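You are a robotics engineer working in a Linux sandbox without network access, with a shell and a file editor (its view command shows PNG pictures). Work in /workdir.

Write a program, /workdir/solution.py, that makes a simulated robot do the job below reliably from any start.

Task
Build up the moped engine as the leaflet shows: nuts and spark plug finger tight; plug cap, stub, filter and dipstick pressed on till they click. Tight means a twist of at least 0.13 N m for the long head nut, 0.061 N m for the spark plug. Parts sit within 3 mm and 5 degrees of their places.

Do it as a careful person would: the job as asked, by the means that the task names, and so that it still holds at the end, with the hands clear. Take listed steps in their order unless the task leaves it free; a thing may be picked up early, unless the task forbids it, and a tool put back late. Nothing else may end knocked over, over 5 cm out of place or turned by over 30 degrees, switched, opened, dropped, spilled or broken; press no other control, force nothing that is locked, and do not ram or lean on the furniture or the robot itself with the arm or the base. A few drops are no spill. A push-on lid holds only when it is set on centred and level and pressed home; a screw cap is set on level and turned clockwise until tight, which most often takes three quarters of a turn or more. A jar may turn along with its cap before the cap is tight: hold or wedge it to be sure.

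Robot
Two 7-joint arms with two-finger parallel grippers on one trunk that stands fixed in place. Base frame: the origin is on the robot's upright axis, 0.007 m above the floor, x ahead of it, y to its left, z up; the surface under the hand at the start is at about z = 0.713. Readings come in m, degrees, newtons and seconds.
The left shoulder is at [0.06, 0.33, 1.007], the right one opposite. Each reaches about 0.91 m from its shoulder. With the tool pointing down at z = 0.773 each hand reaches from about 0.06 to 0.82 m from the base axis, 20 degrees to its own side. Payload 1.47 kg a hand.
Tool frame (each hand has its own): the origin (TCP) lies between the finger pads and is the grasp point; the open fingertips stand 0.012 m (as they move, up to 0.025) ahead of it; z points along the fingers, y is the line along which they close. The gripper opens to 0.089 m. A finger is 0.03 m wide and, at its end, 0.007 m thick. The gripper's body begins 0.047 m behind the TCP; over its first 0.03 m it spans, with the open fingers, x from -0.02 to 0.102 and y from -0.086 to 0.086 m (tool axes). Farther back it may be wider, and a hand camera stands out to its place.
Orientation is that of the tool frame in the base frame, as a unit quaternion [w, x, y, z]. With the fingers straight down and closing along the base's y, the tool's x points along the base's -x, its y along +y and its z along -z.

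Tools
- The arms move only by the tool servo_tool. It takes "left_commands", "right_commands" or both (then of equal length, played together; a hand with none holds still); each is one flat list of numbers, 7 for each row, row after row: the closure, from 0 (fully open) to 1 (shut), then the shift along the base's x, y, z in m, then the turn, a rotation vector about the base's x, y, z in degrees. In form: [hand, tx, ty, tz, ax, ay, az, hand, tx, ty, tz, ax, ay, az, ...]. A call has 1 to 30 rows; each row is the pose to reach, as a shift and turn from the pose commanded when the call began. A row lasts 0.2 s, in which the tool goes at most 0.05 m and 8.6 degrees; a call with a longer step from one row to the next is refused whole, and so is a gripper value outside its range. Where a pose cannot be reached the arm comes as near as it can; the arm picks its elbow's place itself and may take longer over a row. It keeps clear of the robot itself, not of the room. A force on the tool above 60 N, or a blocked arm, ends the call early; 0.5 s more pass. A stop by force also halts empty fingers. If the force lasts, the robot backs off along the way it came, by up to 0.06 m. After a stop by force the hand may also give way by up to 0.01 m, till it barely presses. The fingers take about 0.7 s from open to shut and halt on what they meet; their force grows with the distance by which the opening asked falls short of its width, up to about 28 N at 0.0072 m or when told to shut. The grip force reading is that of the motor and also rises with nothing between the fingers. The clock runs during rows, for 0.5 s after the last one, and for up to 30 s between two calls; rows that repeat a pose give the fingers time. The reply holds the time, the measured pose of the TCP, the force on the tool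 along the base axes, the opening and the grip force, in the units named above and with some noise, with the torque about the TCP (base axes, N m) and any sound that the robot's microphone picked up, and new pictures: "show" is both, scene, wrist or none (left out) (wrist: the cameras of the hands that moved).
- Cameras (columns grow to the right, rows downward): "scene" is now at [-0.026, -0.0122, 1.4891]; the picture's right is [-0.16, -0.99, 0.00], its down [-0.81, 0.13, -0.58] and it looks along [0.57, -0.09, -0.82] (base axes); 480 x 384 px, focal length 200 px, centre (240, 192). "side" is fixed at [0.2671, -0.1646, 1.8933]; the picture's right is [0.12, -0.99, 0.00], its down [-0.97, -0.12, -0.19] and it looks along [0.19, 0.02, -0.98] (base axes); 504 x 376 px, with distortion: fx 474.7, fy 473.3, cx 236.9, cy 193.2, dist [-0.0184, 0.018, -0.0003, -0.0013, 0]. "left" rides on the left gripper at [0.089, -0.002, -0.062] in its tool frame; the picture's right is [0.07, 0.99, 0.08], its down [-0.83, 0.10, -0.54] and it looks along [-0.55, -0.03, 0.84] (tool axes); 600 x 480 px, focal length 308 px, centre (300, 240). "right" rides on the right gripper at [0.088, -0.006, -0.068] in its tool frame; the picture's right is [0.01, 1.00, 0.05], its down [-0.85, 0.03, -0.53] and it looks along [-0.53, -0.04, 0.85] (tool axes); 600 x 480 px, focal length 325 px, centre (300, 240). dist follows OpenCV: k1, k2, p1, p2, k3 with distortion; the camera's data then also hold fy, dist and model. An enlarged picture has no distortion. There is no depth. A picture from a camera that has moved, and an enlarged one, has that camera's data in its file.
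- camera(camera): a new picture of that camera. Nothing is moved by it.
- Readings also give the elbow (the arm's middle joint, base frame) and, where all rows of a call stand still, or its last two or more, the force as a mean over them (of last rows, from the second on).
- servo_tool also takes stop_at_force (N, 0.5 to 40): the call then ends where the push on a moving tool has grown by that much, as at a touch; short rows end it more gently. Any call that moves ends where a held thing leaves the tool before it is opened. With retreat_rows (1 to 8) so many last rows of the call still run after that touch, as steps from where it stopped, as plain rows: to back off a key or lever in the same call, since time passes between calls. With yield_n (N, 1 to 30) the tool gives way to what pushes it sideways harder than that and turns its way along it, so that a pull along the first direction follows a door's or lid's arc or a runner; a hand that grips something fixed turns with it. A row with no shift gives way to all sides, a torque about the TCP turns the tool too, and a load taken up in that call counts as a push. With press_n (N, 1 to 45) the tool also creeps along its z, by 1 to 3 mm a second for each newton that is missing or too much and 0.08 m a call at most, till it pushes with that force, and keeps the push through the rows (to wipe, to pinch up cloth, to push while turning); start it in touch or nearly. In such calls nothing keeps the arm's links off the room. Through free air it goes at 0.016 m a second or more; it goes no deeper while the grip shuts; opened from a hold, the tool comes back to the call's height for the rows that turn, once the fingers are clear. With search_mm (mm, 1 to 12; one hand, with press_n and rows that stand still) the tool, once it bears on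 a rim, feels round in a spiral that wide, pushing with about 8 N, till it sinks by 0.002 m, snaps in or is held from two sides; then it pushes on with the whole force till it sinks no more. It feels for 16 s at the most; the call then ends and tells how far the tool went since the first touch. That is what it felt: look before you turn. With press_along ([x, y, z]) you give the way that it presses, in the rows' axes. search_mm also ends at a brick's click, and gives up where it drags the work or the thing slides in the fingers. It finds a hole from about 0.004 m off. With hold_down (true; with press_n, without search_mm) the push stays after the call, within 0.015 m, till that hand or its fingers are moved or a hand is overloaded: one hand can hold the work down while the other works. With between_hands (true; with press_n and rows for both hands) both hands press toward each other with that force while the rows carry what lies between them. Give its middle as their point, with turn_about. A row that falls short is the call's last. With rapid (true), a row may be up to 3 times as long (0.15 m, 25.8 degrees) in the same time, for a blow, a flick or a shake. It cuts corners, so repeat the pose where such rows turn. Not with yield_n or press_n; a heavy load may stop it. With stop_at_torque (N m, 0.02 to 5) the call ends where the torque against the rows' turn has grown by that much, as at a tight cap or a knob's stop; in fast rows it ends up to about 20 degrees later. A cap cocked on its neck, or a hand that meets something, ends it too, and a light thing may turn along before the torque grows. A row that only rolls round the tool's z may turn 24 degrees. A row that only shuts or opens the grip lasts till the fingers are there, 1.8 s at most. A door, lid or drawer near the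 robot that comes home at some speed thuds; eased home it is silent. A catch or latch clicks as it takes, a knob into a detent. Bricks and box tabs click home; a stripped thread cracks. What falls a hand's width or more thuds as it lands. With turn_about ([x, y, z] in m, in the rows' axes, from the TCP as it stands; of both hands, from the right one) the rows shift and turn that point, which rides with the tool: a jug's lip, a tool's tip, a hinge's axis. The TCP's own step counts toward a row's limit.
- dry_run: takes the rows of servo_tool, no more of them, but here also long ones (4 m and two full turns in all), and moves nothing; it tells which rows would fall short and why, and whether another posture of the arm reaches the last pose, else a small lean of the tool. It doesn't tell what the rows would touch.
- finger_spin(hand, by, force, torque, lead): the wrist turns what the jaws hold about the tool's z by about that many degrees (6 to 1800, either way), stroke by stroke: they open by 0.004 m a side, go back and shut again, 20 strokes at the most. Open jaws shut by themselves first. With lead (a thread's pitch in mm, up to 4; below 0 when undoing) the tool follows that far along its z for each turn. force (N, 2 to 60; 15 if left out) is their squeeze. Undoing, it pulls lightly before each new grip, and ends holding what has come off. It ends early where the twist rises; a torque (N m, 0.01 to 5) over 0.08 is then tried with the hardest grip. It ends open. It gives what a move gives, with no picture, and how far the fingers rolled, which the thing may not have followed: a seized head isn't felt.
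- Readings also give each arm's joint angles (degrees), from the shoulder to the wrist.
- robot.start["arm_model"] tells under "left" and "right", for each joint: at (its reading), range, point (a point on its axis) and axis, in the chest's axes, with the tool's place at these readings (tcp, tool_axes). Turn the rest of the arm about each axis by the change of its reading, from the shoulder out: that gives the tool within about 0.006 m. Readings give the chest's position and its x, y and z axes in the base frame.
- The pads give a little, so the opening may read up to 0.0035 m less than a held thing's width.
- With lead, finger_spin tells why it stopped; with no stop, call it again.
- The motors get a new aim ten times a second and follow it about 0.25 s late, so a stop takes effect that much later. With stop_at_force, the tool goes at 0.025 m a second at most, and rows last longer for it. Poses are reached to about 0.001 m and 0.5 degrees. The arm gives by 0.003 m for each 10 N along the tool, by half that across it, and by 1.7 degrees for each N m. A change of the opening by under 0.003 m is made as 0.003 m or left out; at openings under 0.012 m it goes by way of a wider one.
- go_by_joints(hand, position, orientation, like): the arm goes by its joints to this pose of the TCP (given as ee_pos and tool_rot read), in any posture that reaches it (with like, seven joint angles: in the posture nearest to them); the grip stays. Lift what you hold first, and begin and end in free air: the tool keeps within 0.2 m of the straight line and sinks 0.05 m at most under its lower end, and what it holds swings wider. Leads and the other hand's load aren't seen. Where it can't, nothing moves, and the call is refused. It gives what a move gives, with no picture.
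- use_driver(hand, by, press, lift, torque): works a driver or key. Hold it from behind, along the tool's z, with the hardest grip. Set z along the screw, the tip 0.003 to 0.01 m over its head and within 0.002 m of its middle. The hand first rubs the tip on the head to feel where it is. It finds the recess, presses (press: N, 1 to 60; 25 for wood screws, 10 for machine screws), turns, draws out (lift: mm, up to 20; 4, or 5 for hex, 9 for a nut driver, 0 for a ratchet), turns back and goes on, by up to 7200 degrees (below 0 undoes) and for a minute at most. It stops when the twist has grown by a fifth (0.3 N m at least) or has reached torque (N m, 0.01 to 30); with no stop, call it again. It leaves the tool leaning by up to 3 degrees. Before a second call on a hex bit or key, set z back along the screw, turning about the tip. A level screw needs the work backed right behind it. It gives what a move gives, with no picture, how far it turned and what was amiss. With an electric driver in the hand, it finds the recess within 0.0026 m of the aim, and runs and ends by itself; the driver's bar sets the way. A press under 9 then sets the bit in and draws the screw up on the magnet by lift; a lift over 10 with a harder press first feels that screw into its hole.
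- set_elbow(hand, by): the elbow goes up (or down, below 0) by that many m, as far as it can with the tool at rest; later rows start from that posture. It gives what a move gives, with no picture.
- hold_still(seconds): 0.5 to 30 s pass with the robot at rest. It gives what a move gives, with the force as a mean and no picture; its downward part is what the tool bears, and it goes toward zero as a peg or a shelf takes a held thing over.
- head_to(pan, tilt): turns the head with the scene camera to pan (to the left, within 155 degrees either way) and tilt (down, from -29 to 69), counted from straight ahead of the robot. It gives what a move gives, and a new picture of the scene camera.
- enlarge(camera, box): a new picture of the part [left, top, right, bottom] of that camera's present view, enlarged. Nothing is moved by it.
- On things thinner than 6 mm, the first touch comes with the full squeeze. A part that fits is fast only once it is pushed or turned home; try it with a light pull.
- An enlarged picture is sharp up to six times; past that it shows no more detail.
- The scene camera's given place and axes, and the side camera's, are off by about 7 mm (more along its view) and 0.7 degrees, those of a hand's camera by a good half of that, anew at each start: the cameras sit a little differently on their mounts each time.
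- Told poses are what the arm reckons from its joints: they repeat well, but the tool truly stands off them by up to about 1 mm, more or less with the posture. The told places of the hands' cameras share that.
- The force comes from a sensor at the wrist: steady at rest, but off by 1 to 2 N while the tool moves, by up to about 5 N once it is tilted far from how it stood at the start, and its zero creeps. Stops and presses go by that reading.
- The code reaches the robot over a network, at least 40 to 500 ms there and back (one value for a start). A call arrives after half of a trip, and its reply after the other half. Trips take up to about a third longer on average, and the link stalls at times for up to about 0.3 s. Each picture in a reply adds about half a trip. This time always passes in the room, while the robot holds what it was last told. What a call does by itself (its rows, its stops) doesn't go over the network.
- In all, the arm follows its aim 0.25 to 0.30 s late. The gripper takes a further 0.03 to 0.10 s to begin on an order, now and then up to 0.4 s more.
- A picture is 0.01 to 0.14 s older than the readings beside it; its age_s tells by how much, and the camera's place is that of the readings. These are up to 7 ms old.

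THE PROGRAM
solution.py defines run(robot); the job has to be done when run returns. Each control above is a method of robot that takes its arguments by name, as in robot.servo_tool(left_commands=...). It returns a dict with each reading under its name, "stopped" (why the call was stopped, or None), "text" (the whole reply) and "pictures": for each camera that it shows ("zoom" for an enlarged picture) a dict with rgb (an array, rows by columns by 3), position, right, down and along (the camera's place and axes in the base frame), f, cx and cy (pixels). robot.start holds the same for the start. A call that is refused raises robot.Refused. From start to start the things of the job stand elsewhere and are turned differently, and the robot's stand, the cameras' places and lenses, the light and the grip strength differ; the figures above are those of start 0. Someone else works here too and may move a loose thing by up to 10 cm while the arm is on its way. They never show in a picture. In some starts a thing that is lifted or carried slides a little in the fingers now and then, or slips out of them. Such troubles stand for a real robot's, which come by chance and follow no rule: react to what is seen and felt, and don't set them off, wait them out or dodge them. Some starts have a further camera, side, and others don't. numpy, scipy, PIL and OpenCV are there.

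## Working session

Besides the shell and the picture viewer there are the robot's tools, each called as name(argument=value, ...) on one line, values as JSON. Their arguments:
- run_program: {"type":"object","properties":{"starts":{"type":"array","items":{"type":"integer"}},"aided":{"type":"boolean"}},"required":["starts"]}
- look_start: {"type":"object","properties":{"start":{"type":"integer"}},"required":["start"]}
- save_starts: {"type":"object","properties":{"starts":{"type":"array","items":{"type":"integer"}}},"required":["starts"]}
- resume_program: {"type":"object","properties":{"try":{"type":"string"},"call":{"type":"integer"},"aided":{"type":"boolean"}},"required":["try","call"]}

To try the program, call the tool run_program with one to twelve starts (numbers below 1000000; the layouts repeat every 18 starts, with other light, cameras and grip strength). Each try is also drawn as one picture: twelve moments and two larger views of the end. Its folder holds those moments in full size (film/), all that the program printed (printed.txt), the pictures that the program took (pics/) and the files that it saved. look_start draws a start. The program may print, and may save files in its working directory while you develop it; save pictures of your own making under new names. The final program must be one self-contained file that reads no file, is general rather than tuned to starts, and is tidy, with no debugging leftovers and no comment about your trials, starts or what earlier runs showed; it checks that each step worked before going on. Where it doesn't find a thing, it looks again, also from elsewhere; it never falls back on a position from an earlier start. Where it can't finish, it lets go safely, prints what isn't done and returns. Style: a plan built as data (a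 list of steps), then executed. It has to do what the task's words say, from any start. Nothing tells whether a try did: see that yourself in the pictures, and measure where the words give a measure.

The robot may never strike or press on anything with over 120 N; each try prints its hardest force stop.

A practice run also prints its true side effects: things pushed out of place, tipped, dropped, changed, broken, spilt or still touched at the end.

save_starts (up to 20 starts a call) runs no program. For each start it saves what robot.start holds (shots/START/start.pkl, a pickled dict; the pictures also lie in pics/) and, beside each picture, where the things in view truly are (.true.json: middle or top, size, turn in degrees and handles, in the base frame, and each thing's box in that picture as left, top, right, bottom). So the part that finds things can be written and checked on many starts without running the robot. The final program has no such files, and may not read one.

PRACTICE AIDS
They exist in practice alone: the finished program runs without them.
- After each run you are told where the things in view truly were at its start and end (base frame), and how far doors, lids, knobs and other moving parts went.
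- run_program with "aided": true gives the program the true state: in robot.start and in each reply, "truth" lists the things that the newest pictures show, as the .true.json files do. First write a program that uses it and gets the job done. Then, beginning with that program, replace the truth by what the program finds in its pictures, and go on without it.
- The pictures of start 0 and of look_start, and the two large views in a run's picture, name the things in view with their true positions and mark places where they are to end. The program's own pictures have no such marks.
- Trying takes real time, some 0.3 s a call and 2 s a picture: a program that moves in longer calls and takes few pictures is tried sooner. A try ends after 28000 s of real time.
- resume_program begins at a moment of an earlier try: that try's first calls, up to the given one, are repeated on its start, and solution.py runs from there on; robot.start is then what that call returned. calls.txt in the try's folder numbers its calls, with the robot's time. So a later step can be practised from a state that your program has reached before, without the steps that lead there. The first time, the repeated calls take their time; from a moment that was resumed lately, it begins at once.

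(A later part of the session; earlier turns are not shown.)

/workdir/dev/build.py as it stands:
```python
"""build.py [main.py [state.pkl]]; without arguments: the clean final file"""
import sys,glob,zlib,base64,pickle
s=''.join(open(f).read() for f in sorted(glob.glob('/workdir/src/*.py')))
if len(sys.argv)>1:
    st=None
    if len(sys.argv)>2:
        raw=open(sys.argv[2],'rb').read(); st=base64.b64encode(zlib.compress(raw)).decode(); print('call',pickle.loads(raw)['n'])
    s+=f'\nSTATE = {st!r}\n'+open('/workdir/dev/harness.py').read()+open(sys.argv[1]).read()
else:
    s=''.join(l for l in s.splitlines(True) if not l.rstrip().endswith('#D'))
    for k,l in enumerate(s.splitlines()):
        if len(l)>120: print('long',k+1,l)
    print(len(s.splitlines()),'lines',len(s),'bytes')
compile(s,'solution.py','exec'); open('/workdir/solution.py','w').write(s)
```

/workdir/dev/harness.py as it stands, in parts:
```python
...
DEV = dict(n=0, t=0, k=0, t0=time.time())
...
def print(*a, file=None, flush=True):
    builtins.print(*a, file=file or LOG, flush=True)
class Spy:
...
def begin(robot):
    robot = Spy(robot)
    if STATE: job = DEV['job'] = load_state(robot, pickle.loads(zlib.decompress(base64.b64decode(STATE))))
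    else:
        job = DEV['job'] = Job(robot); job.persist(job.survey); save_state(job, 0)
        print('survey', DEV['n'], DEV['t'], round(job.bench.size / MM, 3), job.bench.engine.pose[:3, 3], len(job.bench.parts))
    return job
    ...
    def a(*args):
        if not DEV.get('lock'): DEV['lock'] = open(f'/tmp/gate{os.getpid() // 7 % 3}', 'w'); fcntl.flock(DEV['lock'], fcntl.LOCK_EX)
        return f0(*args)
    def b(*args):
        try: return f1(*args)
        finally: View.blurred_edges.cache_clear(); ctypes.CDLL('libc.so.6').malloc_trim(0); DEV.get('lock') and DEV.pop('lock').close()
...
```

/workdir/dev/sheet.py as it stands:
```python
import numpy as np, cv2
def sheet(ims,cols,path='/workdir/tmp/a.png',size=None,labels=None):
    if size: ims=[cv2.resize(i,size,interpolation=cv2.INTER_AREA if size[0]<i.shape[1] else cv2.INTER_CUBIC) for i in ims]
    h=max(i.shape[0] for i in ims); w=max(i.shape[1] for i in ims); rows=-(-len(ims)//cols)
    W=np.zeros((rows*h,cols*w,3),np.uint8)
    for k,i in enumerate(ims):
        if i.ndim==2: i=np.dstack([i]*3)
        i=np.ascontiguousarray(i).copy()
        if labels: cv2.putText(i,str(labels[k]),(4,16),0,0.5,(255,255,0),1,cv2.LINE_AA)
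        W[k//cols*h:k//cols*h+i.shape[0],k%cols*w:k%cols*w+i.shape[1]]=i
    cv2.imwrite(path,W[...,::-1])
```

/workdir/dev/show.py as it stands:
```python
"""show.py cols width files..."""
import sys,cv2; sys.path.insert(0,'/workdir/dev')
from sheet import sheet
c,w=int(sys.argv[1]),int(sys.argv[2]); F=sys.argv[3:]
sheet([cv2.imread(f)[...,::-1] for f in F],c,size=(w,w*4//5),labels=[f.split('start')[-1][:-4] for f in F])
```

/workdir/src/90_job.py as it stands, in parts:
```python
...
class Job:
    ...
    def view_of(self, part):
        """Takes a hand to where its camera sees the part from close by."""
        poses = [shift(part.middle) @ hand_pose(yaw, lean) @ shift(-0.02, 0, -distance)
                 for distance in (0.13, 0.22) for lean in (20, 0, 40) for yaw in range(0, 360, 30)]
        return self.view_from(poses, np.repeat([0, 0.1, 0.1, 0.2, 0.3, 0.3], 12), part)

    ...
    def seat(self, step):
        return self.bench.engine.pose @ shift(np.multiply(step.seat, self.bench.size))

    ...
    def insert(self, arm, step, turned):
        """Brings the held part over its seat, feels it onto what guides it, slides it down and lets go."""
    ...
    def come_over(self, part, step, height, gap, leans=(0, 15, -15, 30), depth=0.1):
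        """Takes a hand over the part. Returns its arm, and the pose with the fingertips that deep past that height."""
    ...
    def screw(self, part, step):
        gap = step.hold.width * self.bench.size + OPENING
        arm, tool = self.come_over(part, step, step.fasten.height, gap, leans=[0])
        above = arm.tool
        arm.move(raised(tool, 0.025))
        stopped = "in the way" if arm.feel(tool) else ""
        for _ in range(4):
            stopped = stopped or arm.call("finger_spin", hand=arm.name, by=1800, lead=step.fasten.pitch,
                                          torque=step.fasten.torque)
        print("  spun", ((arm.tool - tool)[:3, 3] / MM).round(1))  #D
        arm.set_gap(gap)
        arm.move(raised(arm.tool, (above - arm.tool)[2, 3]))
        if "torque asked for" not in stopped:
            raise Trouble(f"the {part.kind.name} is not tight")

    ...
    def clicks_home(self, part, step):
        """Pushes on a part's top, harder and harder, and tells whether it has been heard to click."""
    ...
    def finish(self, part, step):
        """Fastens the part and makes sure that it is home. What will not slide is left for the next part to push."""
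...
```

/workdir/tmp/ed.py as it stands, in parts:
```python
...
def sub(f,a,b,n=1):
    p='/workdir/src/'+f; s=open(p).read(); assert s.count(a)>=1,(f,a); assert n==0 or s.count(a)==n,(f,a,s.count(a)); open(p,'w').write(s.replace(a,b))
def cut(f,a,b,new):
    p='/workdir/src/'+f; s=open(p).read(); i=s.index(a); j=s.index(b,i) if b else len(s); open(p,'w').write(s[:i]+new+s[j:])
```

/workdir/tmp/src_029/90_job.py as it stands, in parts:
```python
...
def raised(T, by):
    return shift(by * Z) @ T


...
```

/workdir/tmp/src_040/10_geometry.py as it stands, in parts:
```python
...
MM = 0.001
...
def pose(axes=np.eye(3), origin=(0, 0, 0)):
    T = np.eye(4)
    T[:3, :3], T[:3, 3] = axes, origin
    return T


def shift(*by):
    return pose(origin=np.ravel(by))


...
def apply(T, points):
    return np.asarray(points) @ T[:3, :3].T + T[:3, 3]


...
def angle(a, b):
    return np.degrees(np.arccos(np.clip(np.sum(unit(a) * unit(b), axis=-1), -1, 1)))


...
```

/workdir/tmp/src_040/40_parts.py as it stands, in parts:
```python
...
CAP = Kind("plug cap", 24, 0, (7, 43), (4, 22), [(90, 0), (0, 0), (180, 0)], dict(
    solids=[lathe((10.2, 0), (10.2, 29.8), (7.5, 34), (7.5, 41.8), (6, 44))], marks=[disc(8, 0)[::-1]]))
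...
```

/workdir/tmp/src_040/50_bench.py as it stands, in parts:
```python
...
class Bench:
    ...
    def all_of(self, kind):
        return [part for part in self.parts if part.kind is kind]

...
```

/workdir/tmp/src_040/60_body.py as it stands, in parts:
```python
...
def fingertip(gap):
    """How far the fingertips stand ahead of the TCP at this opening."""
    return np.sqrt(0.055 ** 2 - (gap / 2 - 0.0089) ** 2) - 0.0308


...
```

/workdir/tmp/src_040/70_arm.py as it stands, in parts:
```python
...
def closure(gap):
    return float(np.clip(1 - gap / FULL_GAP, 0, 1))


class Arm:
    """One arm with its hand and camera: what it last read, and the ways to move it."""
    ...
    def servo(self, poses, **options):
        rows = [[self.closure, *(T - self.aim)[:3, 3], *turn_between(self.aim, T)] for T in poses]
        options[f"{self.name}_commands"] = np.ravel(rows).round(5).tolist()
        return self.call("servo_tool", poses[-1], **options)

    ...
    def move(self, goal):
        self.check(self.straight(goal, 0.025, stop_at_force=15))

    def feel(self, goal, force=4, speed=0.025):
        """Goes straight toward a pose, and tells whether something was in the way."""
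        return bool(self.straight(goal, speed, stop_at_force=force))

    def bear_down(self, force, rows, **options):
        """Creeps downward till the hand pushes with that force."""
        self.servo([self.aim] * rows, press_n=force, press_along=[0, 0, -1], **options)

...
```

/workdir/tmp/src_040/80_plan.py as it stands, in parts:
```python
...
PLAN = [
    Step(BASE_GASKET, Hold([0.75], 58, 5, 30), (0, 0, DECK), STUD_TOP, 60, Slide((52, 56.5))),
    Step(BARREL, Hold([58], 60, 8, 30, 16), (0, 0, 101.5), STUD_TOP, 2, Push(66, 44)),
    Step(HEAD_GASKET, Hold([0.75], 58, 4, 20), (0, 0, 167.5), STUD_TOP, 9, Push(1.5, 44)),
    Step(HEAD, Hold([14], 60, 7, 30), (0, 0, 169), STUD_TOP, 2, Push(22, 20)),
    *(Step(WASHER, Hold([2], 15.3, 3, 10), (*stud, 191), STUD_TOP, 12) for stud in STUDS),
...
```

```bash
cd /workdir; cat runs/043_start117/log.txt; cut -c1-520 runs/043_start117/spy.txt | grep -E "press_n|stop_at" ; python dev/show.py 3 500 $(ls runs/043_start117/pics/*.png | tail -6)
```

```text
seat [0.6323 0.0066 0.953 ]
  n0579_001_engine 0.62 [ 0.2 -1.  -0.2] 
  n0579_002_after 0.95 [0.  0.4 2.6] 0.1
  [581] row 10 (left hand): F
  touched [ 0.  -0.5 -1.5] 15
   TRUE before 15 {'name': 'spark plug', 'centre': [0.632, 0.008, 0.937], 'size': [0.022, 0.019, 0.066], 'yaw': -147.0, 'tilt': 0, 'foot_top_z': [0.904, 0.97]}
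   TRUE before 15 {'name': 'spark plug cap', 'centre': [0.632, 0.008, 0.975], 'size': [0.02, 0.02, 0.044], 'yaw': 80.0, 'tilt': 0, 'foot_top_z': [0.953, 0.997]}
   bear 15 [ 8.6 -1.5 71.3] [-0.18  0.58 12.01]
   TRUE before 30 {'name': 'spark plug', 'centre': [0.632, 0.008, 0.937], 'size': [0.022, 0.019, 0.066], 'yaw': -147.0, 'tilt': 0, 'foot_top_z': [0.904, 0.97]}
   TRUE before 30 {'name': 'spark plug cap', 'centre': [0.632, 0.008, 0.975], 'size': [0.02, 0.02, 0.044], 'yaw': 80.0, 'tilt': 1, 'foot_top_z': [0.953, 0.997]}
   bear 30 [12.7 -2.2 69.5] [ 1.88  0.7  25.76]
   TRUE before 45 {'name': 'spark plug', 'centre': [0.632, 0.008, 0.937], 'size': [0.022, 0.019, 0.066], 'yaw': -147.0, 'tilt': 0, 'foot_top_z': [0.904, 0.97]}
   TRUE before 45 {'name': 'spark plug cap', 'centre': [0.634, 0.007, 0.974], 'size': [0.02, 0.02, 0.044], 'yaw': 80.0, 'tilt': 8, 'foot_top_z': [0.95, 0.997]}
  [587] row 8 (left hand): the arm was blocked
   bear 45 [14.  -2.4 69.5] [ 0.03  2.1  41.59]
   TRUE before 3 {'name': 'spark plug', 'centre': [0.632, 0.008, 0.937], 'size': [0.022, 0.019, 0.066], 'yaw': -147.0, 'tilt': 0, 'foot_top_z': [0.904, 0.97]}
   TRUE before 3 {'name': 'spark plug cap', 'centre': [0.634, 0.007, 0.974], 'size': [0.02, 0.02, 0.044], 'yaw': 80.0, 'tilt': 8, 'foot_top_z': [0.95, 0.997]}
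   bear 3 [13.9 -2.2 69.5] [0.23 0.73 3.81]
  pressed 45 [ 5.7 -1.3 -3.4]
False
seat [0.6325 0.0056 0.9529]
   TRUE end {'name': 'spark plug', 'centre': [0.632, 0.008, 0.937], 'size': [0.022, 0.019, 0.066], 'yaw': -147.0, 'tilt': 0, 'foot_top_z': [0.904, 0.97]}
   TRUE end {'name': 'spark plug cap', 'centre': [0.634, 0.007, 0.974], 'size': [0.02, 0.02, 0.044], 'yaw': 80.0, 'tilt': 8, 'foot_top_z': [0.95, 0.997]}
580 1810.3 servo_tool {'stop_at_force': 15, 'left_commands': ([1.0, 0.0006, -0.0004, -0.0284, -0.0323, -0.0498, 0.0438], 6)} -> {'ee_pos': [0.6409, 0.0046, 1.0341], 'tool_rot': [0.007, 0.99, -0.056, 0.13], 'wrist_force': [0.4, 0.5, 0.8], 'torque': [-0.09, 0.08, -0.01], 'finger_gap': 0.0, 'grasp_force': 21.4, 'joint angles': [30.4, 27.8, 1.2, 72.8, -7.5, 66.1, 27.1]} {}
581 1813.0 servo_tool {'stop_at_force': 4, 'left_commands': ([1.0, -0.0001, 0.0, -0.0181, -0.0178, -0.0143, 0.0159], 12)} -> {'ee_pos': [0.6407, 0.0042, 1.0243], 'tool_rot': [0.007, 0.99, -0.056, 0.13], 'wrist_force': [0.4, 0.4, 1.3], 'torque': [-0.07, 0.08, -0.01], 'finger_gap': 0.0, 'grasp_force': 22.1, 'joint angles': [30.4, 27.8, 1.2, 74.3, -7.6, 64.6, 27.3]} {'stopped': "stopped in row 10 (left hand): the force on the tool changed by as much as was asked; the commanded pose now lies on the row's line, as far a
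583 1815.8 servo_tool {'press_n': 15, 'press_along': [0, 0, -1], 'yield_n': 2, 'left_commands': ([1.0, 0.0, 0.0, 0.0, 0.0, 0.0, 0.0], 8)} -> {'ee_pos': [0.6411, 0.0041, 1.0242], 'tool_rot': [0.01, 0.989, -0.057, 0.135], 'wrist_force': [-0.4, 0.6, 14.5], 'mean force': [-0.18, 0.58, 12.01], 'torque': [-0.04, 0.17, -0.01], 'finger_gap': 0.0, 'grasp_force': 21.7, 'joint angles': [30.3, 27.2, 1.2, 75.6, -7.6, 63.1, 27.4]} {}
585 1818.5 servo_tool {'press_n': 30, 'press_along': [0, 0, -1], 'yield_n': 2, 'left_commands': ([1.0, 0.0, 0.0, 0.0, 0.0, 0.0, 0.0], 8)} -> {'ee_pos': [0.6452, 0.0034, 1.0224], 'tool_rot': [0.014, 0.988, -0.054, 0.143], 'wrist_force': [3.1, 0.8, 29.6], 'mean force': [1.88, 0.7, 25.76], 'torque': [0.01, 0.26, -0.01], 'finger_gap': 0.0, 'grasp_force': 21.8, 'joint angles': [30.2, 27.4, 1.2, 76.0, -7.7, 61.6, 27.6]} {}
587 1821.7 servo_tool {'press_n': 45, 'press_along': [0, 0, -1], 'yield_n': 2, 'left_commands': ([1.0, 0.0, 0.0, 0.0, 0.0, 0.0, 0.0], 8)} -> {'ee_pos': [0.6465, 0.0032, 1.0224], 'tool_rot': [0.012, 0.99, -0.054, 0.133], 'wrist_force': [-1.2, 1.1, 4.7], 'mean force': [0.03, 2.1, 41.59], 'torque': [-0.06, 0.19, -0.01], 'finger_gap': 0.0, 'grasp_force': 21.5, 'joint angles': [30.0, 28.5, 1.4, 73.8, -7.3, 63.7, 27.3]} {'stopped': 'stopped in row 8 (left hand): the arm was blocked; the commanded pose is now the measured
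588 1825.1 servo_tool {'stop_at_force': 7, 'left_commands': ([1.0, 0.0, 0.0, -0.005, 0.0, 0.0, 0.0], 13)} -> {'ee_pos': [0.6464, 0.0033, 1.0224], 'tool_rot': [0.013, 0.989, -0.054, 0.136], 'wrist_force': [-1.3, 1.7, 7.9], 'torque': [-0.05, 0.17, -0.02], 'finger_gap': 0.0, 'grasp_force': 21.5, 'joint angles': [30.0, 28.2, 1.4, 74.4, -7.4, 63.0, 27.4]} {}
590 1828.7 servo_tool {'press_n': 3, 'press_along': [0, 0, -1], 'yield_n': 2, 'left_commands': ([1.0, 0.0, 0.0, 0.0, 0.0, 0.0, 0.0], 12)} -> {'ee_pos': [0.6464, 0.0034, 1.0224], 'tool_rot': [0.012, 0.989, -0.053, 0.134], 'wrist_force': [0.5, 0.7, 3.3], 'mean force': [0.23, 0.73, 3.81], 'torque': [-0.09, 0.08, -0.02], 'finger_gap': 0.0, 'grasp_force': 21.3, 'joint angles': [30.0, 28.4, 1.4, 74.0, -7.3, 63.4, 27.3]} {}
591 1831.0 servo_tool {'stop_at_force': 15, 'left_commands': ([1.0, 0.0, 0.0001, 0.0394, 0.0661, 0.1333, 0.0756], 8)} -> {'ee_pos': [0.6464, 0.0029, 1.0609], 'tool_rot': [0.013, 0.989, -0.054, 0.134], 'wrist_force': [0.5, 0.8, 0.9], 'torque': [-0.12, 0.1, -0.03], 'finger_gap': 0.0, 'grasp_force': 21.5, 'joint angles': [30.1, 29.0, 1.5, 66.8, -7.1, 70.0, 26.6]} {}
```

View /workdir/tmp/a.png

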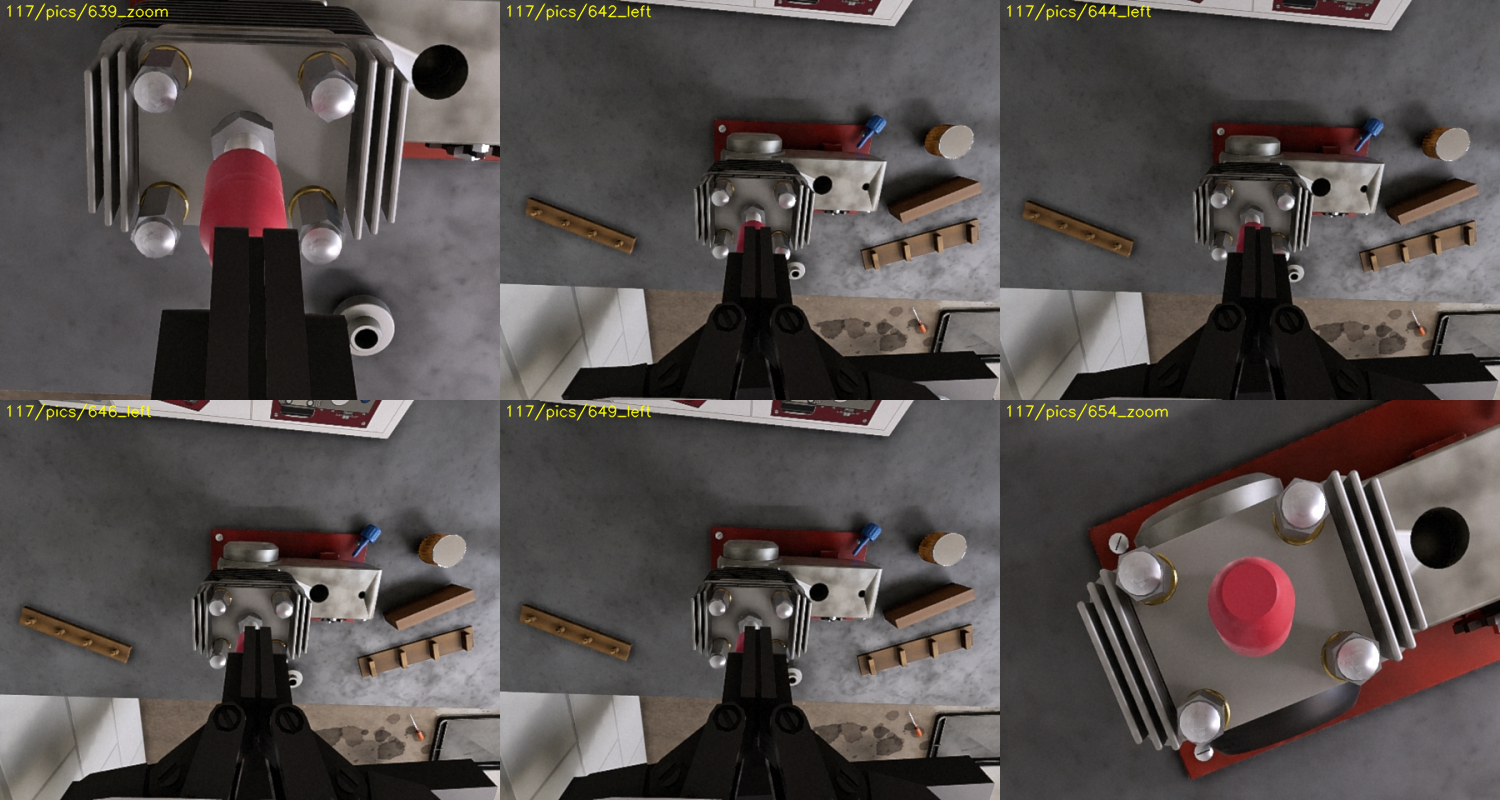

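```bash
cd /workdir && for f in runs/03[0-9]_start*/log.txt; do awk -v f=$(basename $(dirname $f)) '/^STEP/{s=$2} /touched/{t=$0} /pressed/{gsub(/ +/," ",t); gsub(/ +/," ",$0); printf "%s %s%s%s\n", s, f, t, $0}' $f; done | sed 's/touched//; s/pressed/->/; s/_start/:/' | sort -n | awk '{print}' > tmp/press.txt; grep "^13" tmp/press.txt; for s in 14 15 16; do echo step $s; grep "^$s" tmp/press.txt | grep -o -- "-> [0-9]*" | sort | uniq -c; done; grep -v "^13" tmp/press.txt | grep -v -- "-> 15" | head -50
```

```text
13 035:72  [ 0.4 0.6 -2.4] -> 15 [ 0.1 -0.1 -3.8] [-2. -1. 12.]
13 035:73  [-0.1 -0.3 -0.5] -> 15 [ 0.2 -0.7 -0.7] [-0. 1. 13.]
13 035:73  [-0.1 -0.3 -0.5] -> 30 [ 0.3 -1. -0.6] [-2. 2. 28.]
13 035:73  [-0.1 -0.3 -0.5] -> 45 [-0.3 -0.7 -1.9] [-2. 3. 42.]
13 035:75  [ 0.5 0.5 -1.6] -> 15 [ 0.7 0.7 -1.8] [-1. 2. 13.]
13 035:75  [ 0.5 0.5 -1.6] -> 30 [ 0.8 0.4 -2. ] [-2. 2. 28.]
13 035:75  [ 0.5 0.5 -1.6] -> 45 [ 0.7 0.7 -3.3] [-2. 2. 42.]
13 035:76  [ 0.2 -0.1 0.2] -> 15 [ 0.9 -0.8 -0.3] [-2. 1. 12.]
13 035:76  [ 0.2 -0.1 0.2] -> 30 [ 0.2 -0.2 -1.3] [-4. 2. 27.]
13 035:77  [ 0.4 0.3 -0.5] -> 15 [ 0.4 0.2 -1.5] [-2. 1. 13.]
13 035:82  [ 0.1 -0.3 -1. ] -> 15 [ 0.1 -0.4 -1.2] [-2. 0. 13.]
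13 035:82  [ 0.1 -0.3 -1. ] -> 30 [-0.5 -0. -2.5] [-3. 1. 26.]
13 035:89  [ 0.8 0.6 -1.9] -> 15 [ 0.6 0.1 -3.1] [-1. -1. 13.]
13 038:101  [-0.1 -0.5 -0.6] 0 -> 30 [-2. 0.8 -1.6]
13 038:103  [ 0.8 -0.6 -0.2] 0 -> 30 [-0.4 -0.1 -1.2]
13 038:104  [ 0.1 -0.2 0.9] 0 -> 15 [-0.7 0.6 -0.3]
13 038:105  [-0.3 -0. -0.9] 0 -> 15 [-0.4 -0.2 -2.3]
13 038:106  [0.6 0.3 2.2] 0 -> 15 [-0.5 0.9 0.9]
13 038:92  [ 0.3 -0. -0.2] 0 -> 30 [-2.1 1.4 -1.2]
13 038:96  [-0.1 -0.4 -1.2] 0 -> 45 [-1.4 0.3 -2.1]
13 038:97  [ 0.1 -0. -0.4] 0 -> 30 [-1. -0.9 -1.7]
13 038:98  [ 0.4 -0.2 -0.3] 0 -> 15 [-0.9 0.3 -1.5]
step 14
     16 -> 
     25 -> 15
     21 -> 30
     19 -> 45
step 15
     10 -> 15
      4 -> 30
      3 -> 45
step 16
      9 -> 15
      5 -> 30
      9 -> 45
14 035:72  [ 0.2 -0.2 0.8] -> 30 [-0.4 -0.1 -0.6] [-4. -1. 28.]
14 035:73  [ 0.1 -0.2 1. ] -> 30 [-0.1 -0.2 0.8] [-2. -4. 28.]
14 035:73  [ 0.1 -0.2 1. ] -> 45 [-0.2 -0.2 0.8] [-3. -4. 43.]
14 035:73  [ 0.1 -0.2 1. ] -> more [ 0.5 -0.4 1. ] [ 0. -1. 3.]
14 035:73  [ 0.3 -0.2 0.5] -> 30 [ 0.1 -0.1 0.4] [-3. 4. 27.]
14 035:73  [ 0.3 -0.2 0.5] -> 45 [ 0.1 -0.1 0.3] [-2. 4. 42.]
14 035:73  [ 0.3 -0.2 0.5] -> more [1.1 0.1 0.7] [1. 2. 2.]
14 035:73  [ 0.3 0.5 -0.3] -> 30 [-0.1 0.4 -0.5] [-2. -3. 27.]
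14 035:73  [ 0.3 0.5 -0.3] -> 45 [-0.2 0.4 -0.6] [-2. -3. 43.]
14 035:73  [ 0.3 0.5 -0.3] -> more [ 0.5 0.3 -0.3] [-0. -2. 4.]
14 035:73  [ 0.4 -0.2 -0.6] -> 30 [ 0.3 -0.3 -0.8] [-2. -4. 28.]
14 035:73  [ 0.4 -0.2 -0.6] -> 45 [ 0.2 -0.2 -0.9] [-2. -4. 43.]
14 035:73  [ 0.4 -0.2 -0.6] -> more [ 0.8 -0.4 -0.6] [ 0. -2. 3.]
14 035:73  [-0.1 0.3 0.7] -> 30 [-0.2 0.2 0.6] [-2. 3. 28.]
14 035:73  [-0.1 0.3 0.7] -> 45 [-0.2 0.2 0.5] [-2. 3. 43.]
14 035:73  [-0.1 0.3 0.7] -> more [0.9 0.4 0.7] [1. 1. 3.]
14 035:73  [-0.2 -0.7 0.7] -> 30 [-0.3 -0.5 0.5] [-2. 4. 27.]
14 035:73  [-0.2 -0.7 0.7] -> 45 [-0.4 -0.6 0.4] [-2. 4. 43.]
14 035:73  [-0.2 -0.7 0.7] -> more [ 0.5 -0.5 1. ] [1. 1. 2.]
14 035:73  [-0.2 0.1 0.3] -> 30 [-0.4 0.3 0.2] [-2. 4. 27.]
14 035:73  [-0.2 0.1 0.3] -> 45 [-0.5 0.2 0.1] [-2. 4. 43.]
14 035:73  [-0.2 0.1 0.3] -> more [0.6 0.2 0.3] [0. 1. 1.]
14 035:73  [-0.2 0.1 0.7] -> 30 [-0.4 0.2 0.6] [-3. 4. 28.]
14 035:73  [-0.2 0.1 0.7] -> 45 [-0.4 0.2 0.5] [-3. 4. 43.]
14 035:73  [-0.2 0.1 0.7] -> more [0.7 0.1 0.9] [0. 2. 2.]
14 035:73  [-0.2 0.5 -0.4] -> 30 [-0.3 0.5 -0.6] [-3. -3. 28.]
14 035:73  [-0.2 0.5 -0.4] -> 45 [-0.4 0.5 -0.7] [-3. -3. 43.]
14 035:73  [-0.2 0.5 -0.4] -> more [ 0.5 0.1 -0.4] [ 0. -1. 2.]
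14 035:73  [-0.3 -0.4 0.8] -> 30 [-0.4 -0.3 0.7] [-2. 4. 28.]
14 035:73  [-0.3 -0.4 0.8] -> 45 [-0.4 -0.4 0.6] [-2. 4. 42.]
14 035:73  [-0.3 -0.4 0.8] -> more [0.8 0. 0.9] [1. 2. 2.]
14 035:73  [-0.4 -0. 0.6] -> 30 [-0.6 -0. 0.5] [-2. 3. 27.]
14 035:73  [-0.4 -0. 0.6] -> 45 [-0.6 -0.1 0.4] [-3. 3. 42.]
14 035:73  [-0.4 -0. 0.6] -> more [0.7 0.2 0.7] [0. 1. 2.]
14 035:73  [0. 0.2 0.5] -> 30 [0. 0.3 0.3] [-2. 4. 27.]
14 035:73  [0. 0.2 0.5] -> 45 [-0.1 0.3 0.2] [-2. 4. 43.]
14 035:73  [0. 0.2 0.5] -> more [0.7 0.3 0.6] [1. 2. 2.]
14 035:73  [0.1 0. 0.3] -> 30 [-0.3 -0.2 0.2] [-2. -3. 28.]
14 035:73  [0.1 0. 0.3] -> 45 [-0.3 -0.1 0.1] [-2. -3. 43.]
14 035:73  [0.1 0. 0.3] -> more [ 0.5 -0.4 0.4] [ 0. -2. 4.]
14 035:73  [0.1 0.2 0.3] -> 30 [0. 0.3 0.2] [-2. -3. 28.]
14 035:73  [0.1 0.2 0.3] -> 45 [-0.2 0.2 0.1] [-2. -3. 43.]
14 035:73  [0.1 0.2 0.3] -> more [ 0.4 -0.1 0.4] [-1. -1. 3.]
14 035:73  [0.1 0.2 0.6] -> 30 [-0.2 0.4 0.5] [-2. 4. 28.]
14 035:73  [0.1 0.2 0.6] -> 45 [-0.3 0.3 0.4] [-2. 3. 42.]
14 035:73  [0.1 0.2 0.6] -> more [0.8 0.3 0.8] [0. 2. 2.]
14 035:73  [0.5 0.3 0.7] -> 30 [0.3 0.3 0.6] [-2. 4. 28.]
14 035:73  [0.5 0.3 0.7] -> 45 [0.3 0.3 0.5] [-3. 3. 43.]
14 035:73  [0.5 0.3 0.7] -> more [1.6 0.2 0.9] [0. 1. 2.]
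14 035:76  [0.1 0.3 1. ] -> 30 [1.6 0.8 0.4] [-3. -2. 27.]
```

```bash
cd /workdir && ls -d runs/03[6-9]*; for d in runs/036* runs/037*; do echo == $d; cut -c1-160 $d/log.txt | head -40; done; awk '/^STEP 14/{p=1} p' runs/035_start73/log.txt | head -24 | cut -c1-200;  awk '/^STEP 14/{p=1} p' runs/035_start76/log.txt | head -34 | cut -c1-200; grep -v "^13" tmp/press.txt | grep 038
```

```text
runs/036_start75
runs/037_start73
runs/038_start101
runs/038_start103
runs/038_start104
runs/038_start105
runs/038_start106
runs/038_start92
runs/038_start96
runs/038_start97
runs/038_start98
runs/039_start105
== runs/036_start75
== runs/037_start73
STEP 14 intake stub call 648 t 1977.3 real 2155
  n0652_147_locate 0.85 [-0.8  0.5  0. ] 
  plan (np.float64(0.16), 'right', 10, 10)
  n0657_148_hover 0.79 [ 0.6  0.9 -0.2] 
  gripped 35.4 [-0.4 -0.   0. ]
  n0666_149_grip 0.59 [ 0.1 -0.7 -0.2] [ 0.  -0.5  0.1]
  n0667_150_engine 0.59 [ 0.2 -0.3 -0.6] 
  [670] row 6 (right hand): F
  low -2.0 felt [0.  0.1 4.6]
  n0671_151_grip 0.67 [ 0.2  0.1 -0.1] [0.3 0.4 0. ]
  [672] heard: snap
  pushed [-0.1 -0.   0. ]
  n0677_152_engine 0.86 [-0.5  0.4  0.1] 
  n0677_153_after 0.76 [ 0.  -0.1 -1.1] 0.3
  [679] row 9 (right hand): F
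  touched [0.1 0.2 0.3]
  pressed 15 [0.  0.2 0.3] [-2. -2. 13.]
  pressed 30 [0.  0.3 0.2] [-2. -3. 28.]
  pressed 45 [-0.2  0.2  0.1] [-2. -3. 43.]
  [683] row 9 (right hand): F
  pressed more [ 0.4 -0.1  0.4] [-1. -1.  3.]
  sunk -0.1
Setback: there is no room for a hand.
  n0688_154_engine 0.86 [-0.2 -0.6 -0.1] 
STEP 14 intake stub call 571 t 1897.7 real 2210
  n0575_135_locate 0.86 [-0.   0.6  0. ] 
  plan (np.float64(0.24), 'right', 10, 10)
  n0580_136_hover 0.84 [-0.5 -0.5 -0.1] 
  gripped 35.4 [ 0.3 -0.4  0.4]
  n0588_137_grip 0.63 [-1.   0.5 -0.2] [ 0.2 -0.5 -0.1]
  n0589_138_engine 0.62 [-0.4 -0.1 -0.3] 
  [592] row 6 (right hand): F
  low -2.0 felt [0.5 0.4 1.4]
  n0593_139_grip 0.70 [-0.   0.   0.1] [0.  0.3 0. ]
  n0598_140_engine 0.85 [-0.2  0.8  0.2] 
  n0598_141_after 0.83 [ 0.1 -0.1 -0.1] 0.2
  [600] row 8 (right hand): F
  touched [0.1 0.3 1. ]
  pressed 15 [1.7 0.7 0.6] [-2. -1. 13.]
  pressed 30 [1.6 0.8 0.4] [-3. -2. 27.]
  [603] row 8 (right hand): the arm was blocked | heard: snap
  pressed 45 [ 1.7  0.7 -0.3] [-4. -2. 42.]
  sunk 1.3
  n0606_142_engine 0.85 [-0.   0.9  0.2] 
  n0606_143_after 0.79 [-0.1 -0.1 -1.1] 0.3
STEP 15 dipstick call 606 t 1965.1 real 2269
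  n0609_144_locate 0.83 [-0.2  0.4  0. ] 
  plan (np.float64(1.23), 'right', 30, 60)
  n0612_145_hover 0.83 [0.3 0.4 0.2] 
  gripped 21.0 [-0.1 -0.2 -0.1]
  n0620_146_grip 0.76 [1.  0.3 0.1] [-0.6  0.   0.8]
  n0621_147_engine 0.62 [-0.  -0.2 -1.3] 
  low 7.0 felt [ 0.4 -1.2  7.1]
  n0625_148_grip 0.57 [-0.3  0.2 -0. ] [ 0.1  0.5 -0.1]
  n0631_149_engine 0.85 [-0.1  0.3  0. ] 
  n0631_150_after 0.78 [-0.4 -0.   1. ] 0.2
  [633] row 9 (right hand): F
  touched [ 0.7 -0.1  0.3]
14 038:101  [0.1 0.3 0.5] 0 -> 45 [-1.7 -2.4 -0.3]
14 038:103  [0.3 0.3 1.2] 0 -> 15 [-0.1 -0. -0.2]
14 038:104  [ 0.1 -0.2 -0.1] 0 -> 30 [-2.6 -1.8 -1.4]
14 038:105  [0. 0.2 1. ] 0 -> 15 [-1.1 -0.2 -0.3]
14 038:106  [ 0.3 -0.4 2.1] 0 -> 15 [-0.9 0.9 1. ]
14 038:92  [-0.3 -0.8 1.3] 0 -> 30 [-1.1 -1.6 0.2]
14 038:96  [ 0. -0.1 0.7] 0 -> 15 [-1. 0.7 0.4]
14 038:97  [ 0.1 -0.1 1.2] 0 -> 45 [-3.5 -1.5 -0.2]
14 038:98  [0.3 0.6 1. ] 0 -> 30 [-2.3 -0.9 -0.3]
15 038:101  [ 0.5 0.1 -1.2] 0 -> 15 [-0.4 -0.6 -0.8]
15 038:103  [0.4 0.1 0.1] 0 -> 15 [-0.9 -0.2 -1.3]
15 038:104  [ 0. -0. 1.7] 0 -> 30 [-3.2 -1.4 0.5]
15 038:105  [ 0.5 0.4 -0.2] 0 -> 15 [-0.8 -0.4 -1.5]
15 038:106  [ 0.5 -0.1 -0.2] 0 -> 15 [-1.2 -0.8 -1.1]
15 038:92  [ 0.3 -0.1 0.7] 0 -> 45 [-4. -4. -0.5]
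15 038:96  [ 0.6 0.3 -0.4] 0 -> 15 [-1.5 -1.6 -1.6]
15 038:97  [0.2 0.3 0.3] 0 -> 45 [-4.7 -1.6 -0.9]
15 038:98  [0.4 0.4 0.3] 0 -> 45 [-3.6 -2.5 -0.7]
16 038:101  [ 0.3 -0.3 -0.3] 0 -> 15 [-0.8 -1. -1.6]
16 038:103  [ 0.4 -0.2 0.5] 0 -> 45 [-4.9 -2.8 -0.6]
16 038:104  [0.7 0.3 1.5] 0 -> 15 [-0.9 -0.6 0. ]
16 038:105  [-0.2 -0.1 -0.1] 0 -> 45 [-5.8 -3. -1.2]
16 038:106  [-0.1 0.4 0.1] 0 -> 45 [-5.8 -2.7 -1.4]
16 038:92  [ 0.7 -0. -0.5] 0 -> 15 [-1.2 0.8 -1. ]
16 038:96  [0.3 0.2 0.1] 0 -> 15 [-1.5 -1.1 -0.9]
16 038:97  [0. 0.6 0.1] 0 -> 45 [-4.1 -1.5 -1.1]
16 038:98  [0.2 0.3 0.7] 0 -> 45 [-3.7 -2.3 -0.5]cut: runs/036_start75/log.txt: No such file or directory
```

```bash
cd /workdir && grep -v "^13" tmp/press.txt | grep 035 | grep -v "035:73"; for s in 81 84; do tail -12 runs/035_start$s/log.txt | cut -c1-200; done; ls runs/037_start73 runs/036_start75; cat runs/036_start75/printed.txt | head -20 | cut -c1-200; cat runs/037_start73/printed.txt | head -20 | cut -c1-200; diff <(grep -A22 "def press" tmp/src_035/90_job.py) /dev/null | head -40
```

```text
14 035:72  [ 0.2 -0.2 0.8] -> 15 [ 0.1 -0.2 0.5] [-3. -1. 13.]
14 035:72  [ 0.2 -0.2 0.8] -> 30 [-0.4 -0.1 -0.6] [-4. -1. 28.]
14 035:76  [0.1 0.3 1. ] -> 15 [1.7 0.7 0.6] [-2. -1. 13.]
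14 035:76  [0.1 0.3 1. ] -> 30 [1.6 0.8 0.4] [-3. -2. 27.]
14 035:76  [0.1 0.3 1. ] -> 45 [ 1.7 0.7 -0.3] [-4. -2. 42.]
14 035:77  [-0.1 -0.2 1.4] -> 15 [0.4 0.5 0.4] [-3. -3. 12.]
14 035:82  [-0.3 0.2 0.4] -> 15 [-0.4 0.5 -0.7] [-2. -1. 12.]
14 035:89  [ 0.3 -0.1 0.5] -> 15 [-0.1 0. -0.8] [-3. -1. 13.]
15 035:72  [0.3 0.4 0.7] -> 15 [-0. 0.5 -0.3] [-4. -1. 13.]
15 035:76  [ 0.7 -0.1 0.3] -> 15 [ 0.8 -0.1 -1.1] [-2. -1. 12.]
15 035:77  [0.3 0.2 0.6] -> 15 [0.4 0.6 0.3] [-3. -3. 13.]
15 035:77  [0.3 0.2 0.6] -> 30 [ 0. -0. -0.6] [-4. -4. 27.]
15 035:82  [ 0.3 0.5 -0. ] -> 15 [ 0.4 0.6 -0.3] [-2. -1. 12.]
15 035:82  [ 0.3 0.5 -0. ] -> 30 [-0. 0.2 -1.4] [-4. -1. 27.]
15 035:89  [0. 0.1 0.3] -> 15 [-0.1 0.2 0.1] [-3. 0. 14.]
15 035:89  [0. 0.1 0.3] -> 30 [-0.3 0.1 -1.1] [-4. -1. 28.]
16 035:72  [0.3 0.6 0.1] -> 15 [ 0.4 0.3 -0.3] [-3. -1. 13.]
16 035:72  [0.3 0.6 0.1] -> 30 [ 0.8 0.4 -0.4] [-4. -1. 27.]
16 035:72  [0.3 0.6 0.1] -> 45 [-0. 0.3 -1.6] [-5. -1. 42.]
16 035:76  [0.3 0.2 0.2] -> 15 [ 0.2 0.4 -0.2] [-3. 2. 12.]
16 035:76  [0.3 0.2 0.2] -> 30 [ 0.2 0.3 -0.6] [-4. 3. 27.]
16 035:76  [0.3 0.2 0.2] -> 45 [-0.8 0.8 -1.7] [-5. 3. 42.]
16 035:77  [ 0.4 -0. 0.4] -> 15 [ 0.7 -0.5 -0. ] [-3. -3. 13.]
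16 035:77  [ 0.4 -0. 0.4] -> 30 [ 1.2 -0.5 -0.7] [-4. -4. 27.]
16 035:77  [ 0.4 -0. 0.4] -> 45 [-0.3 -0.9 -1.5] [-4. -4. 42.]
16 035:82  [0.3 0.6 0.3] -> 15 [ 0.6 0.9 -0.2] [-2. -1. 12.]
16 035:82  [0.3 0.6 0.3] -> 30 [-0. 0.7 -1.4] [-4. -2. 26.]
16 035:89  [ 0.3 -0.2 0.2] -> 15 [ 0.3 0. -0.2] [-3. -1. 14.]
16 035:89  [ 0.3 -0.2 0.2] -> 30 [ 0.4 -0.1 -0.4] [-3. -1. 28.]
16 035:89  [ 0.3 -0.2 0.2] -> 45 [-0.2 -0.3 -1.6] [-4. -1. 42.]
  n1118_237_grip 0.89 [-0.1 -0.1  0.7] [ 0.2 -0.2  0. ]
  n1119_238_engine 0.63 [-0.2 -0.6  0.3] 
  [1122] row 5 (left hand): F
  low -3.5 felt [0.2 0.  7.3]
  n1123_239_grip 0.88 [-0.2  0.   0.1] [ 0.  -0.1  0. ]
  [1124] row 2 (left hand): SANK | went: [-0.0004, 0.0002, -0.008]
  searched [ 0.1 -0.1 -0.4]
Setback: there is no room for a hand.
Setback: there is no room for a hand.
Setback: there is no room for a hand.
Setback: there is no room for a hand.
TROUBLE there is no room for a hand ['steps', 'persist', 'fit', 'finish', 'press', 'clicks_home', 'come_over', 'go', 'easiest']
  leads [(np.float64(0.0), array([0.367, 0.376, 0.732])), (np.float64(0.0), array([0.379, 0.317, 0.732])), (np.float64(0.0), array([ 0.293, -0.193,  0.732]))]
Setback: no base gasket is to be seen.
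  leads [(np.float64(0.0), array([0.392, 0.248, 0.732])), (np.float64(0.0), array([ 0.348, -0.033,  0.732])), (np.float64(0.0), array([ 0.443, -0.147,  0.732]))]
  leads [(np.float64(0.0), array([0.391, 0.248, 0.732])), (np.float64(0.0), array([ 0.372, -0.076,  0.732])), (np.float64(0.0), array([ 0.314, -0.021,  0.732]))]
Setback: no base gasket is to be seen.
  leads [(np.float64(0.0), array([ 0.444, -0.147,  0.732])), (np.float64(0.0), array([0.363, 0.385, 0.732])), (np.float64(0.0), array([ 0.274, -0.035,  0.732]))]
  leads [(np.float64(0.0), array([ 0.523, -0.308,  0.732])), (np.float64(0.0), array([0.366, 0.376, 0.732])), (np.float64(0.0), array([0.34 , 0.606, 0.732]))]
Setback: no base gasket is to be seen.
  leads [(np.float64(0.0), array([ 0.443, -0.144,  0.732])), (np.float64(0.0), array([ 0.271, -0.034,  0.732])), (np.float64(0.0), array([ 0.507, -0.295,  0.732]))]
  leads [(np.float64(0.0), array([0.366, 0.376, 0.732])), (np.float64(0.0), array([0.378, 0.319, 0.732])), (np.float64(0.0), array([ 0.27 , -0.049,  0.732]))]
Setback: no base gasket is to be seen.
TROUBLE no base gasket is to be seen ['steps', 'persist', 'fit', 'bring', 'locate']
runs/036_start75:
calls.txt
film
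film.png
printed.txt
solution.py

runs/037_start73:
calls.txt
film
film.png
hand.pkl
log.txt
pics
printed.txt
solution.py
None 0.0609 28.2 [-0.7, -0.4, -0.3] [0.4392, 0.4851, 0.7869] None
stopped in row 6 (left hand): the held thing left the tool; the commanded pose is now the measured one 0.0 22.9 [0.3, 0.4, -0.5] [0.4391, 0.4848, 0.8105] None
None 0.0 22.6 [0.1, 0.2, -0.3] [0.4397, 0.4844, 0.841] None
None 0.0 22.7 [0.1, 0.2, -0.2] [0.4396, 0.4844, 0.8407] None
1,23d0
<     def press(self, part, step):
<         """Presses a part home. If it makes no click, it is tried with a pull and then pressed once more."""
<         if not self.clicks_home(part, step):
<             fast = self.holds_fast(part, step)
<             if not self.clicks_home(part, step) and not fast:
<                 raise Trouble(f"the {part.kind.name} has not clicked")
< 
<     def clicks_home(self, part, step):
<         """Pushes on a part's top, harder and harder, and tells whether it was heard or felt to click."""
<         arm, tool = self.come_over(part, step, step.fasten.height, 0)
<         arm.move(raised(tool, 8 * MM))
<         arm.clicks = 0
<         arm.feel(raised(tool, -10 * MM), speed=0.008)
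<         before = arm.tool[2, 3]
<         print("  touched", ((arm.tool - tool)[:3, 3] / MM).round(1))  #D
<         for force in (15, 30, 45):
<             if not arm.clicks:
<                 arm.bear_down(force, 8, yield_n=2)
<                 print("  pressed", force, ((arm.tool - tool)[:3, 3] / MM).round(1), arm.force.round())  #D
<         if not arm.clicks:
<             arm.feel(raised(arm.aim, -5 * MM), 7, 0.002)
<             print("  pressed more", ((arm.tool - tool)[:3, 3] / MM).round(1), arm.force.round())  #D
<         arm.bear_down(3, 12, yield_n=2)
```

```bash
cd /workdir && python - <<'E'
import sys; sys.path.insert(0,'tmp')
from ed import *
cut('90_job.py','''        arm, tool = self.come_over(part, step, step.fasten.height, 0)
''','''        arm.move(raised(arm.tool, (above - arm.tool)[2, 3]))
        return self.bench.clicked''','''        def bear_in_line(force):
            astray = apply(arm.tool - tool, fingertip(0) * Z) * (1, 1, 0)
            arm.bear_down(force, 6, -astray, yield_n=4)
            print("   bore", force, (apply(arm.tool - tool, fingertip(0) * Z) / MM).round(1), arm.force.round())  #D

        arm, tool = self.come_over(part, step, step.fasten.height, 0)
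        above = arm.tool
        arm.move(raised(tool, 8 * MM))
        arm.feel(raised(tool, -10 * MM), speed=0.008)
        print("  touched", ((arm.tool - tool)[:3, 3] / MM).round(1), round(angle(tool[:3, 2], -Z)))  #D
        for force in range(10, 46, 5):
            bear_in_line(force)
            if self.bench.clicked:
                break
        else:
            arm.feel(raised(arm.aim, -5 * MM), 7, 0.002)
        for force in range(3, force, 10)[::-1]:
            bear_in_line(force)
''')
sub('70_arm.py','''    def bear_down(self, force, rows, **options):
        """Creeps downward till the hand pushes with that force."""
        self.servo([self.aim] * rows,''','''    def bear_down(self, force, rows, aside=(0, 0, 0), **options):
        """Creeps downward, after a small step aside, till the hand pushes with that force."""
        self.servo([shift(aside) @ self.aim] * rows,''')
E
cat > dev/m_x.py <<'E'
def tr(tag):
    T = {t['name']: t for t in DEV.get('truth') or []}
    for n in ('spark plug cap',):
        if n in T: print('      TRUE', tag, T[n]['centre'], T[n]['tilt'])
def run(robot):
    job = begin(robot); b = job.bench; step = PLAN[13]
    job.last = min(job.arms, key=lambda a: norm(a.tool[:2, 3] - b.engine.pose[:2, 3])); job.last.closure = closure(job.last.gap)
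    part = b.all_of(CAP)[0]; part.pose = raised(job.seat(step), 0.004)
    bear = Arm.bear_down
    def spy(self, force, *a, **o):
        bear(self, force, *a, **o); self.robot.camera(camera=self.name); tr(f'after {force}')
    Arm.bear_down = spy
    print(job.clicks_home(part, step))
    job.view_of(part); tr('end')
E
python dev/build.py dev/m_x.py tmp/state_x.pkl; cp tmp/state_x.pkl tmp/state_117.pkl
```

```text
call 574
```

resume_program(try="040_start117", call=574, aided=true)

```text
start 117: the program ran to its end; ended at 1842 s after 31 calls; force stops 0; side effects: none; picture: runs/044_start117/film.png
truly, at the start (base frame, m): base gasket middle [0.493, -0.323, 0.743], turned 100.0 degrees; finned cylinder barrel middle [0.472, 0.03, 0.758], turned -175.0 degrees; copper head gasket middle [0.467, -0.219, 0.743], turned -80.0 degrees; cylinder head middle [0.723, 0.374, 0.741], turned -146.0 degrees; thick washer middle [0.587, 0.368, 0.743], turned 53.0 degrees; thick washer middle [0.564, 0.327, 0.743], turned 40.0 degrees; thick washer middle [0.542, 0.285, 0.743], turned 63.0 degrees; thick washer middle [0.521, 0.245, 0.743], turned -114.0 degrees; long head nut middle [0.76, -0.297, 0.732], turned -63.0 degrees; long head nut middle [0.571, -0.408, 0.732], turned 64.0 degrees; long head nut middle [0.433, -0.454, 0.732], turned 154.0 degrees; long head nut middle [0.73, -0.485, 0.732], turned 46.0 degrees; spark plug middle [0.444, -0.128, 0.734], turned -12.0 degrees; spark plug cap middle [0.724, -0.363, 0.735], turned 16.0 degrees; intake stub middle [0.451, -0.05, 0.74], turned -164.0 degrees; air filter middle [0.655, -0.264, 0.748], turned 157.0 degrees
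truly, at the end (base frame, m): finned cylinder barrel middle [0.632, 0.008, 0.859], turned -96.0 degrees; cylinder head middle [0.632, 0.008, 0.91], turned 84.0 degrees; thick washer middle [0.612, 0.035, 0.918], turned 3.0 degrees; thick washer middle [0.65, -0.018, 0.918], turned 53.0 degrees; thick washer middle [0.656, 0.03, 0.918], turned 81.0 degrees; thick washer middle [0.607, -0.013, 0.918], turned -80.0 degrees; long head nut middle [0.613, 0.035, 0.933], turned -176.0 degrees; long head nut middle [0.656, 0.03, 0.933], turned -127.0 degrees; long head nut middle [0.607, -0.013, 0.933], turned 72.0 degrees; long head nut middle [0.651, -0.018, 0.933], turned 80.0 degrees; spark plug middle [0.632, 0.008, 0.937], turned -147.0 degrees; spark plug cap middle [0.632, 0.008, 0.974], turned 80.0 degrees; intake stub middle [0.451, -0.05, 0.74], turned -164.0 degrees; air filter middle [0.655, -0.264, 0.748], turned 157.0 degrees; oil dipstick middle [0.673, -0.161, 0.741], turned 143.0 degrees
```

```bash
cd /workdir && cat runs/044_start117/log.txt
```

```text
  n0579_001_engine 0.62 [ 0.2 -1.  -0.1] 
  n0579_002_after 0.96 [-0.   0.4  2.7] 0.1
  [581] row 11 (left hand): F
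  touched [ 0.3 -0.2 -1.4] 15
      TRUE after 10 [0.632, 0.008, 0.975] 0
   bore 10 [ 0.3 -0.5 -1.5] [1. 1. 9.]
      TRUE after 15 [0.632, 0.007, 0.975] 1
   bore 15 [ 0.8 -0.7 -1.6] [ 0.  0. 14.]
      TRUE after 20 [0.632, 0.008, 0.975] 0
   bore 20 [ 0.5 -0.3 -1.5] [ 1.  0. 19.]
      TRUE after 25 [0.632, 0.008, 0.975] 1
   bore 25 [ 0.7 -0.5 -1.6] [ 1.  0. 24.]
      TRUE after 30 [0.632, 0.008, 0.975] 2
   bore 30 [ 0.9 -0.3 -1.6] [ 1.  0. 29.]
  [592] heard: snap
      TRUE after 35 [0.632, 0.007, 0.974] 0
   bore 35 [ 0.2 -0.3 -2.3] [ 1.  1. 34.]
      TRUE after 33 [0.632, 0.008, 0.974] 0
   bore 33 [ 0.2 -0.3 -2.4] [-0.  1. 33.]
      TRUE after 23 [0.632, 0.008, 0.974] 0
   bore 23 [-0.1 -0.1 -2.4] [ 3. -2. 24.]
      TRUE after 13 [0.632, 0.008, 0.974] 0
   bore 13 [-0.  -0.1 -2.5] [ 4. -2. 15.]
      TRUE after 3 [0.632, 0.008, 0.974] 0
   bore 3 [-1.3  0.8 -2.8] [ 2. -1.  5.]
True
      TRUE end [0.632, 0.008, 0.974] 0
```

```bash
cd /workdir && grep -h "heard" runs/*/spy.txt | awk '{print $3}' | sort | uniq -c; grep -h -o "'heard': [^,}]*" runs/*/spy.txt | sort | uniq -c; grep -h " enlarge " runs/038_start92/spy.txt | head -1 | cut -c1-600; grep -c pulled runs/03[3-9]*/log.txt | grep -v ":0"; cat > dev/m_x.py <<'E'
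def tr(tag):
    T = {t['name']: t for t in DEV.get('truth') or []}
    for n in ('spark plug cap',):
        if n in T: print('      TRUE', tag, T[n]['centre'], T[n]['tilt'])
def run(robot):
    job = begin(robot); b = job.bench; step = PLAN[13]
    job.last = min(job.arms, key=lambda a: norm(a.tool[:2, 3] - b.engine.pose[:2, 3])); job.last.closure = closure(job.last.gap)
    part = b.all_of(CAP)[0]; part.pose = raised(job.seat(step), 0.002)
    f = Job.find_on_seat
    def spy(*a):
        try: f(*a)
        finally: tr('seen')
    Job.find_on_seat = spy
    print(job.finish(part, step))
    job.view_of(part); tr('end')
E
python dev/build.py dev/m_x.py tmp/state_117.pkl
```

```text
      9 go_by_joints
    109 servo_tool
      6 'heard': 'pop'
     88 'heard': 'snap'
      2 'heard': 'thud
     22 'heard': 'thud'
54 143.2 enlarge {'camera': 'left', 'box': [178.8, 52.02, 464.31, 280.43]} -> {} {'2.10 times; it has an f, cx and cy of its own': ''}
call 574
```

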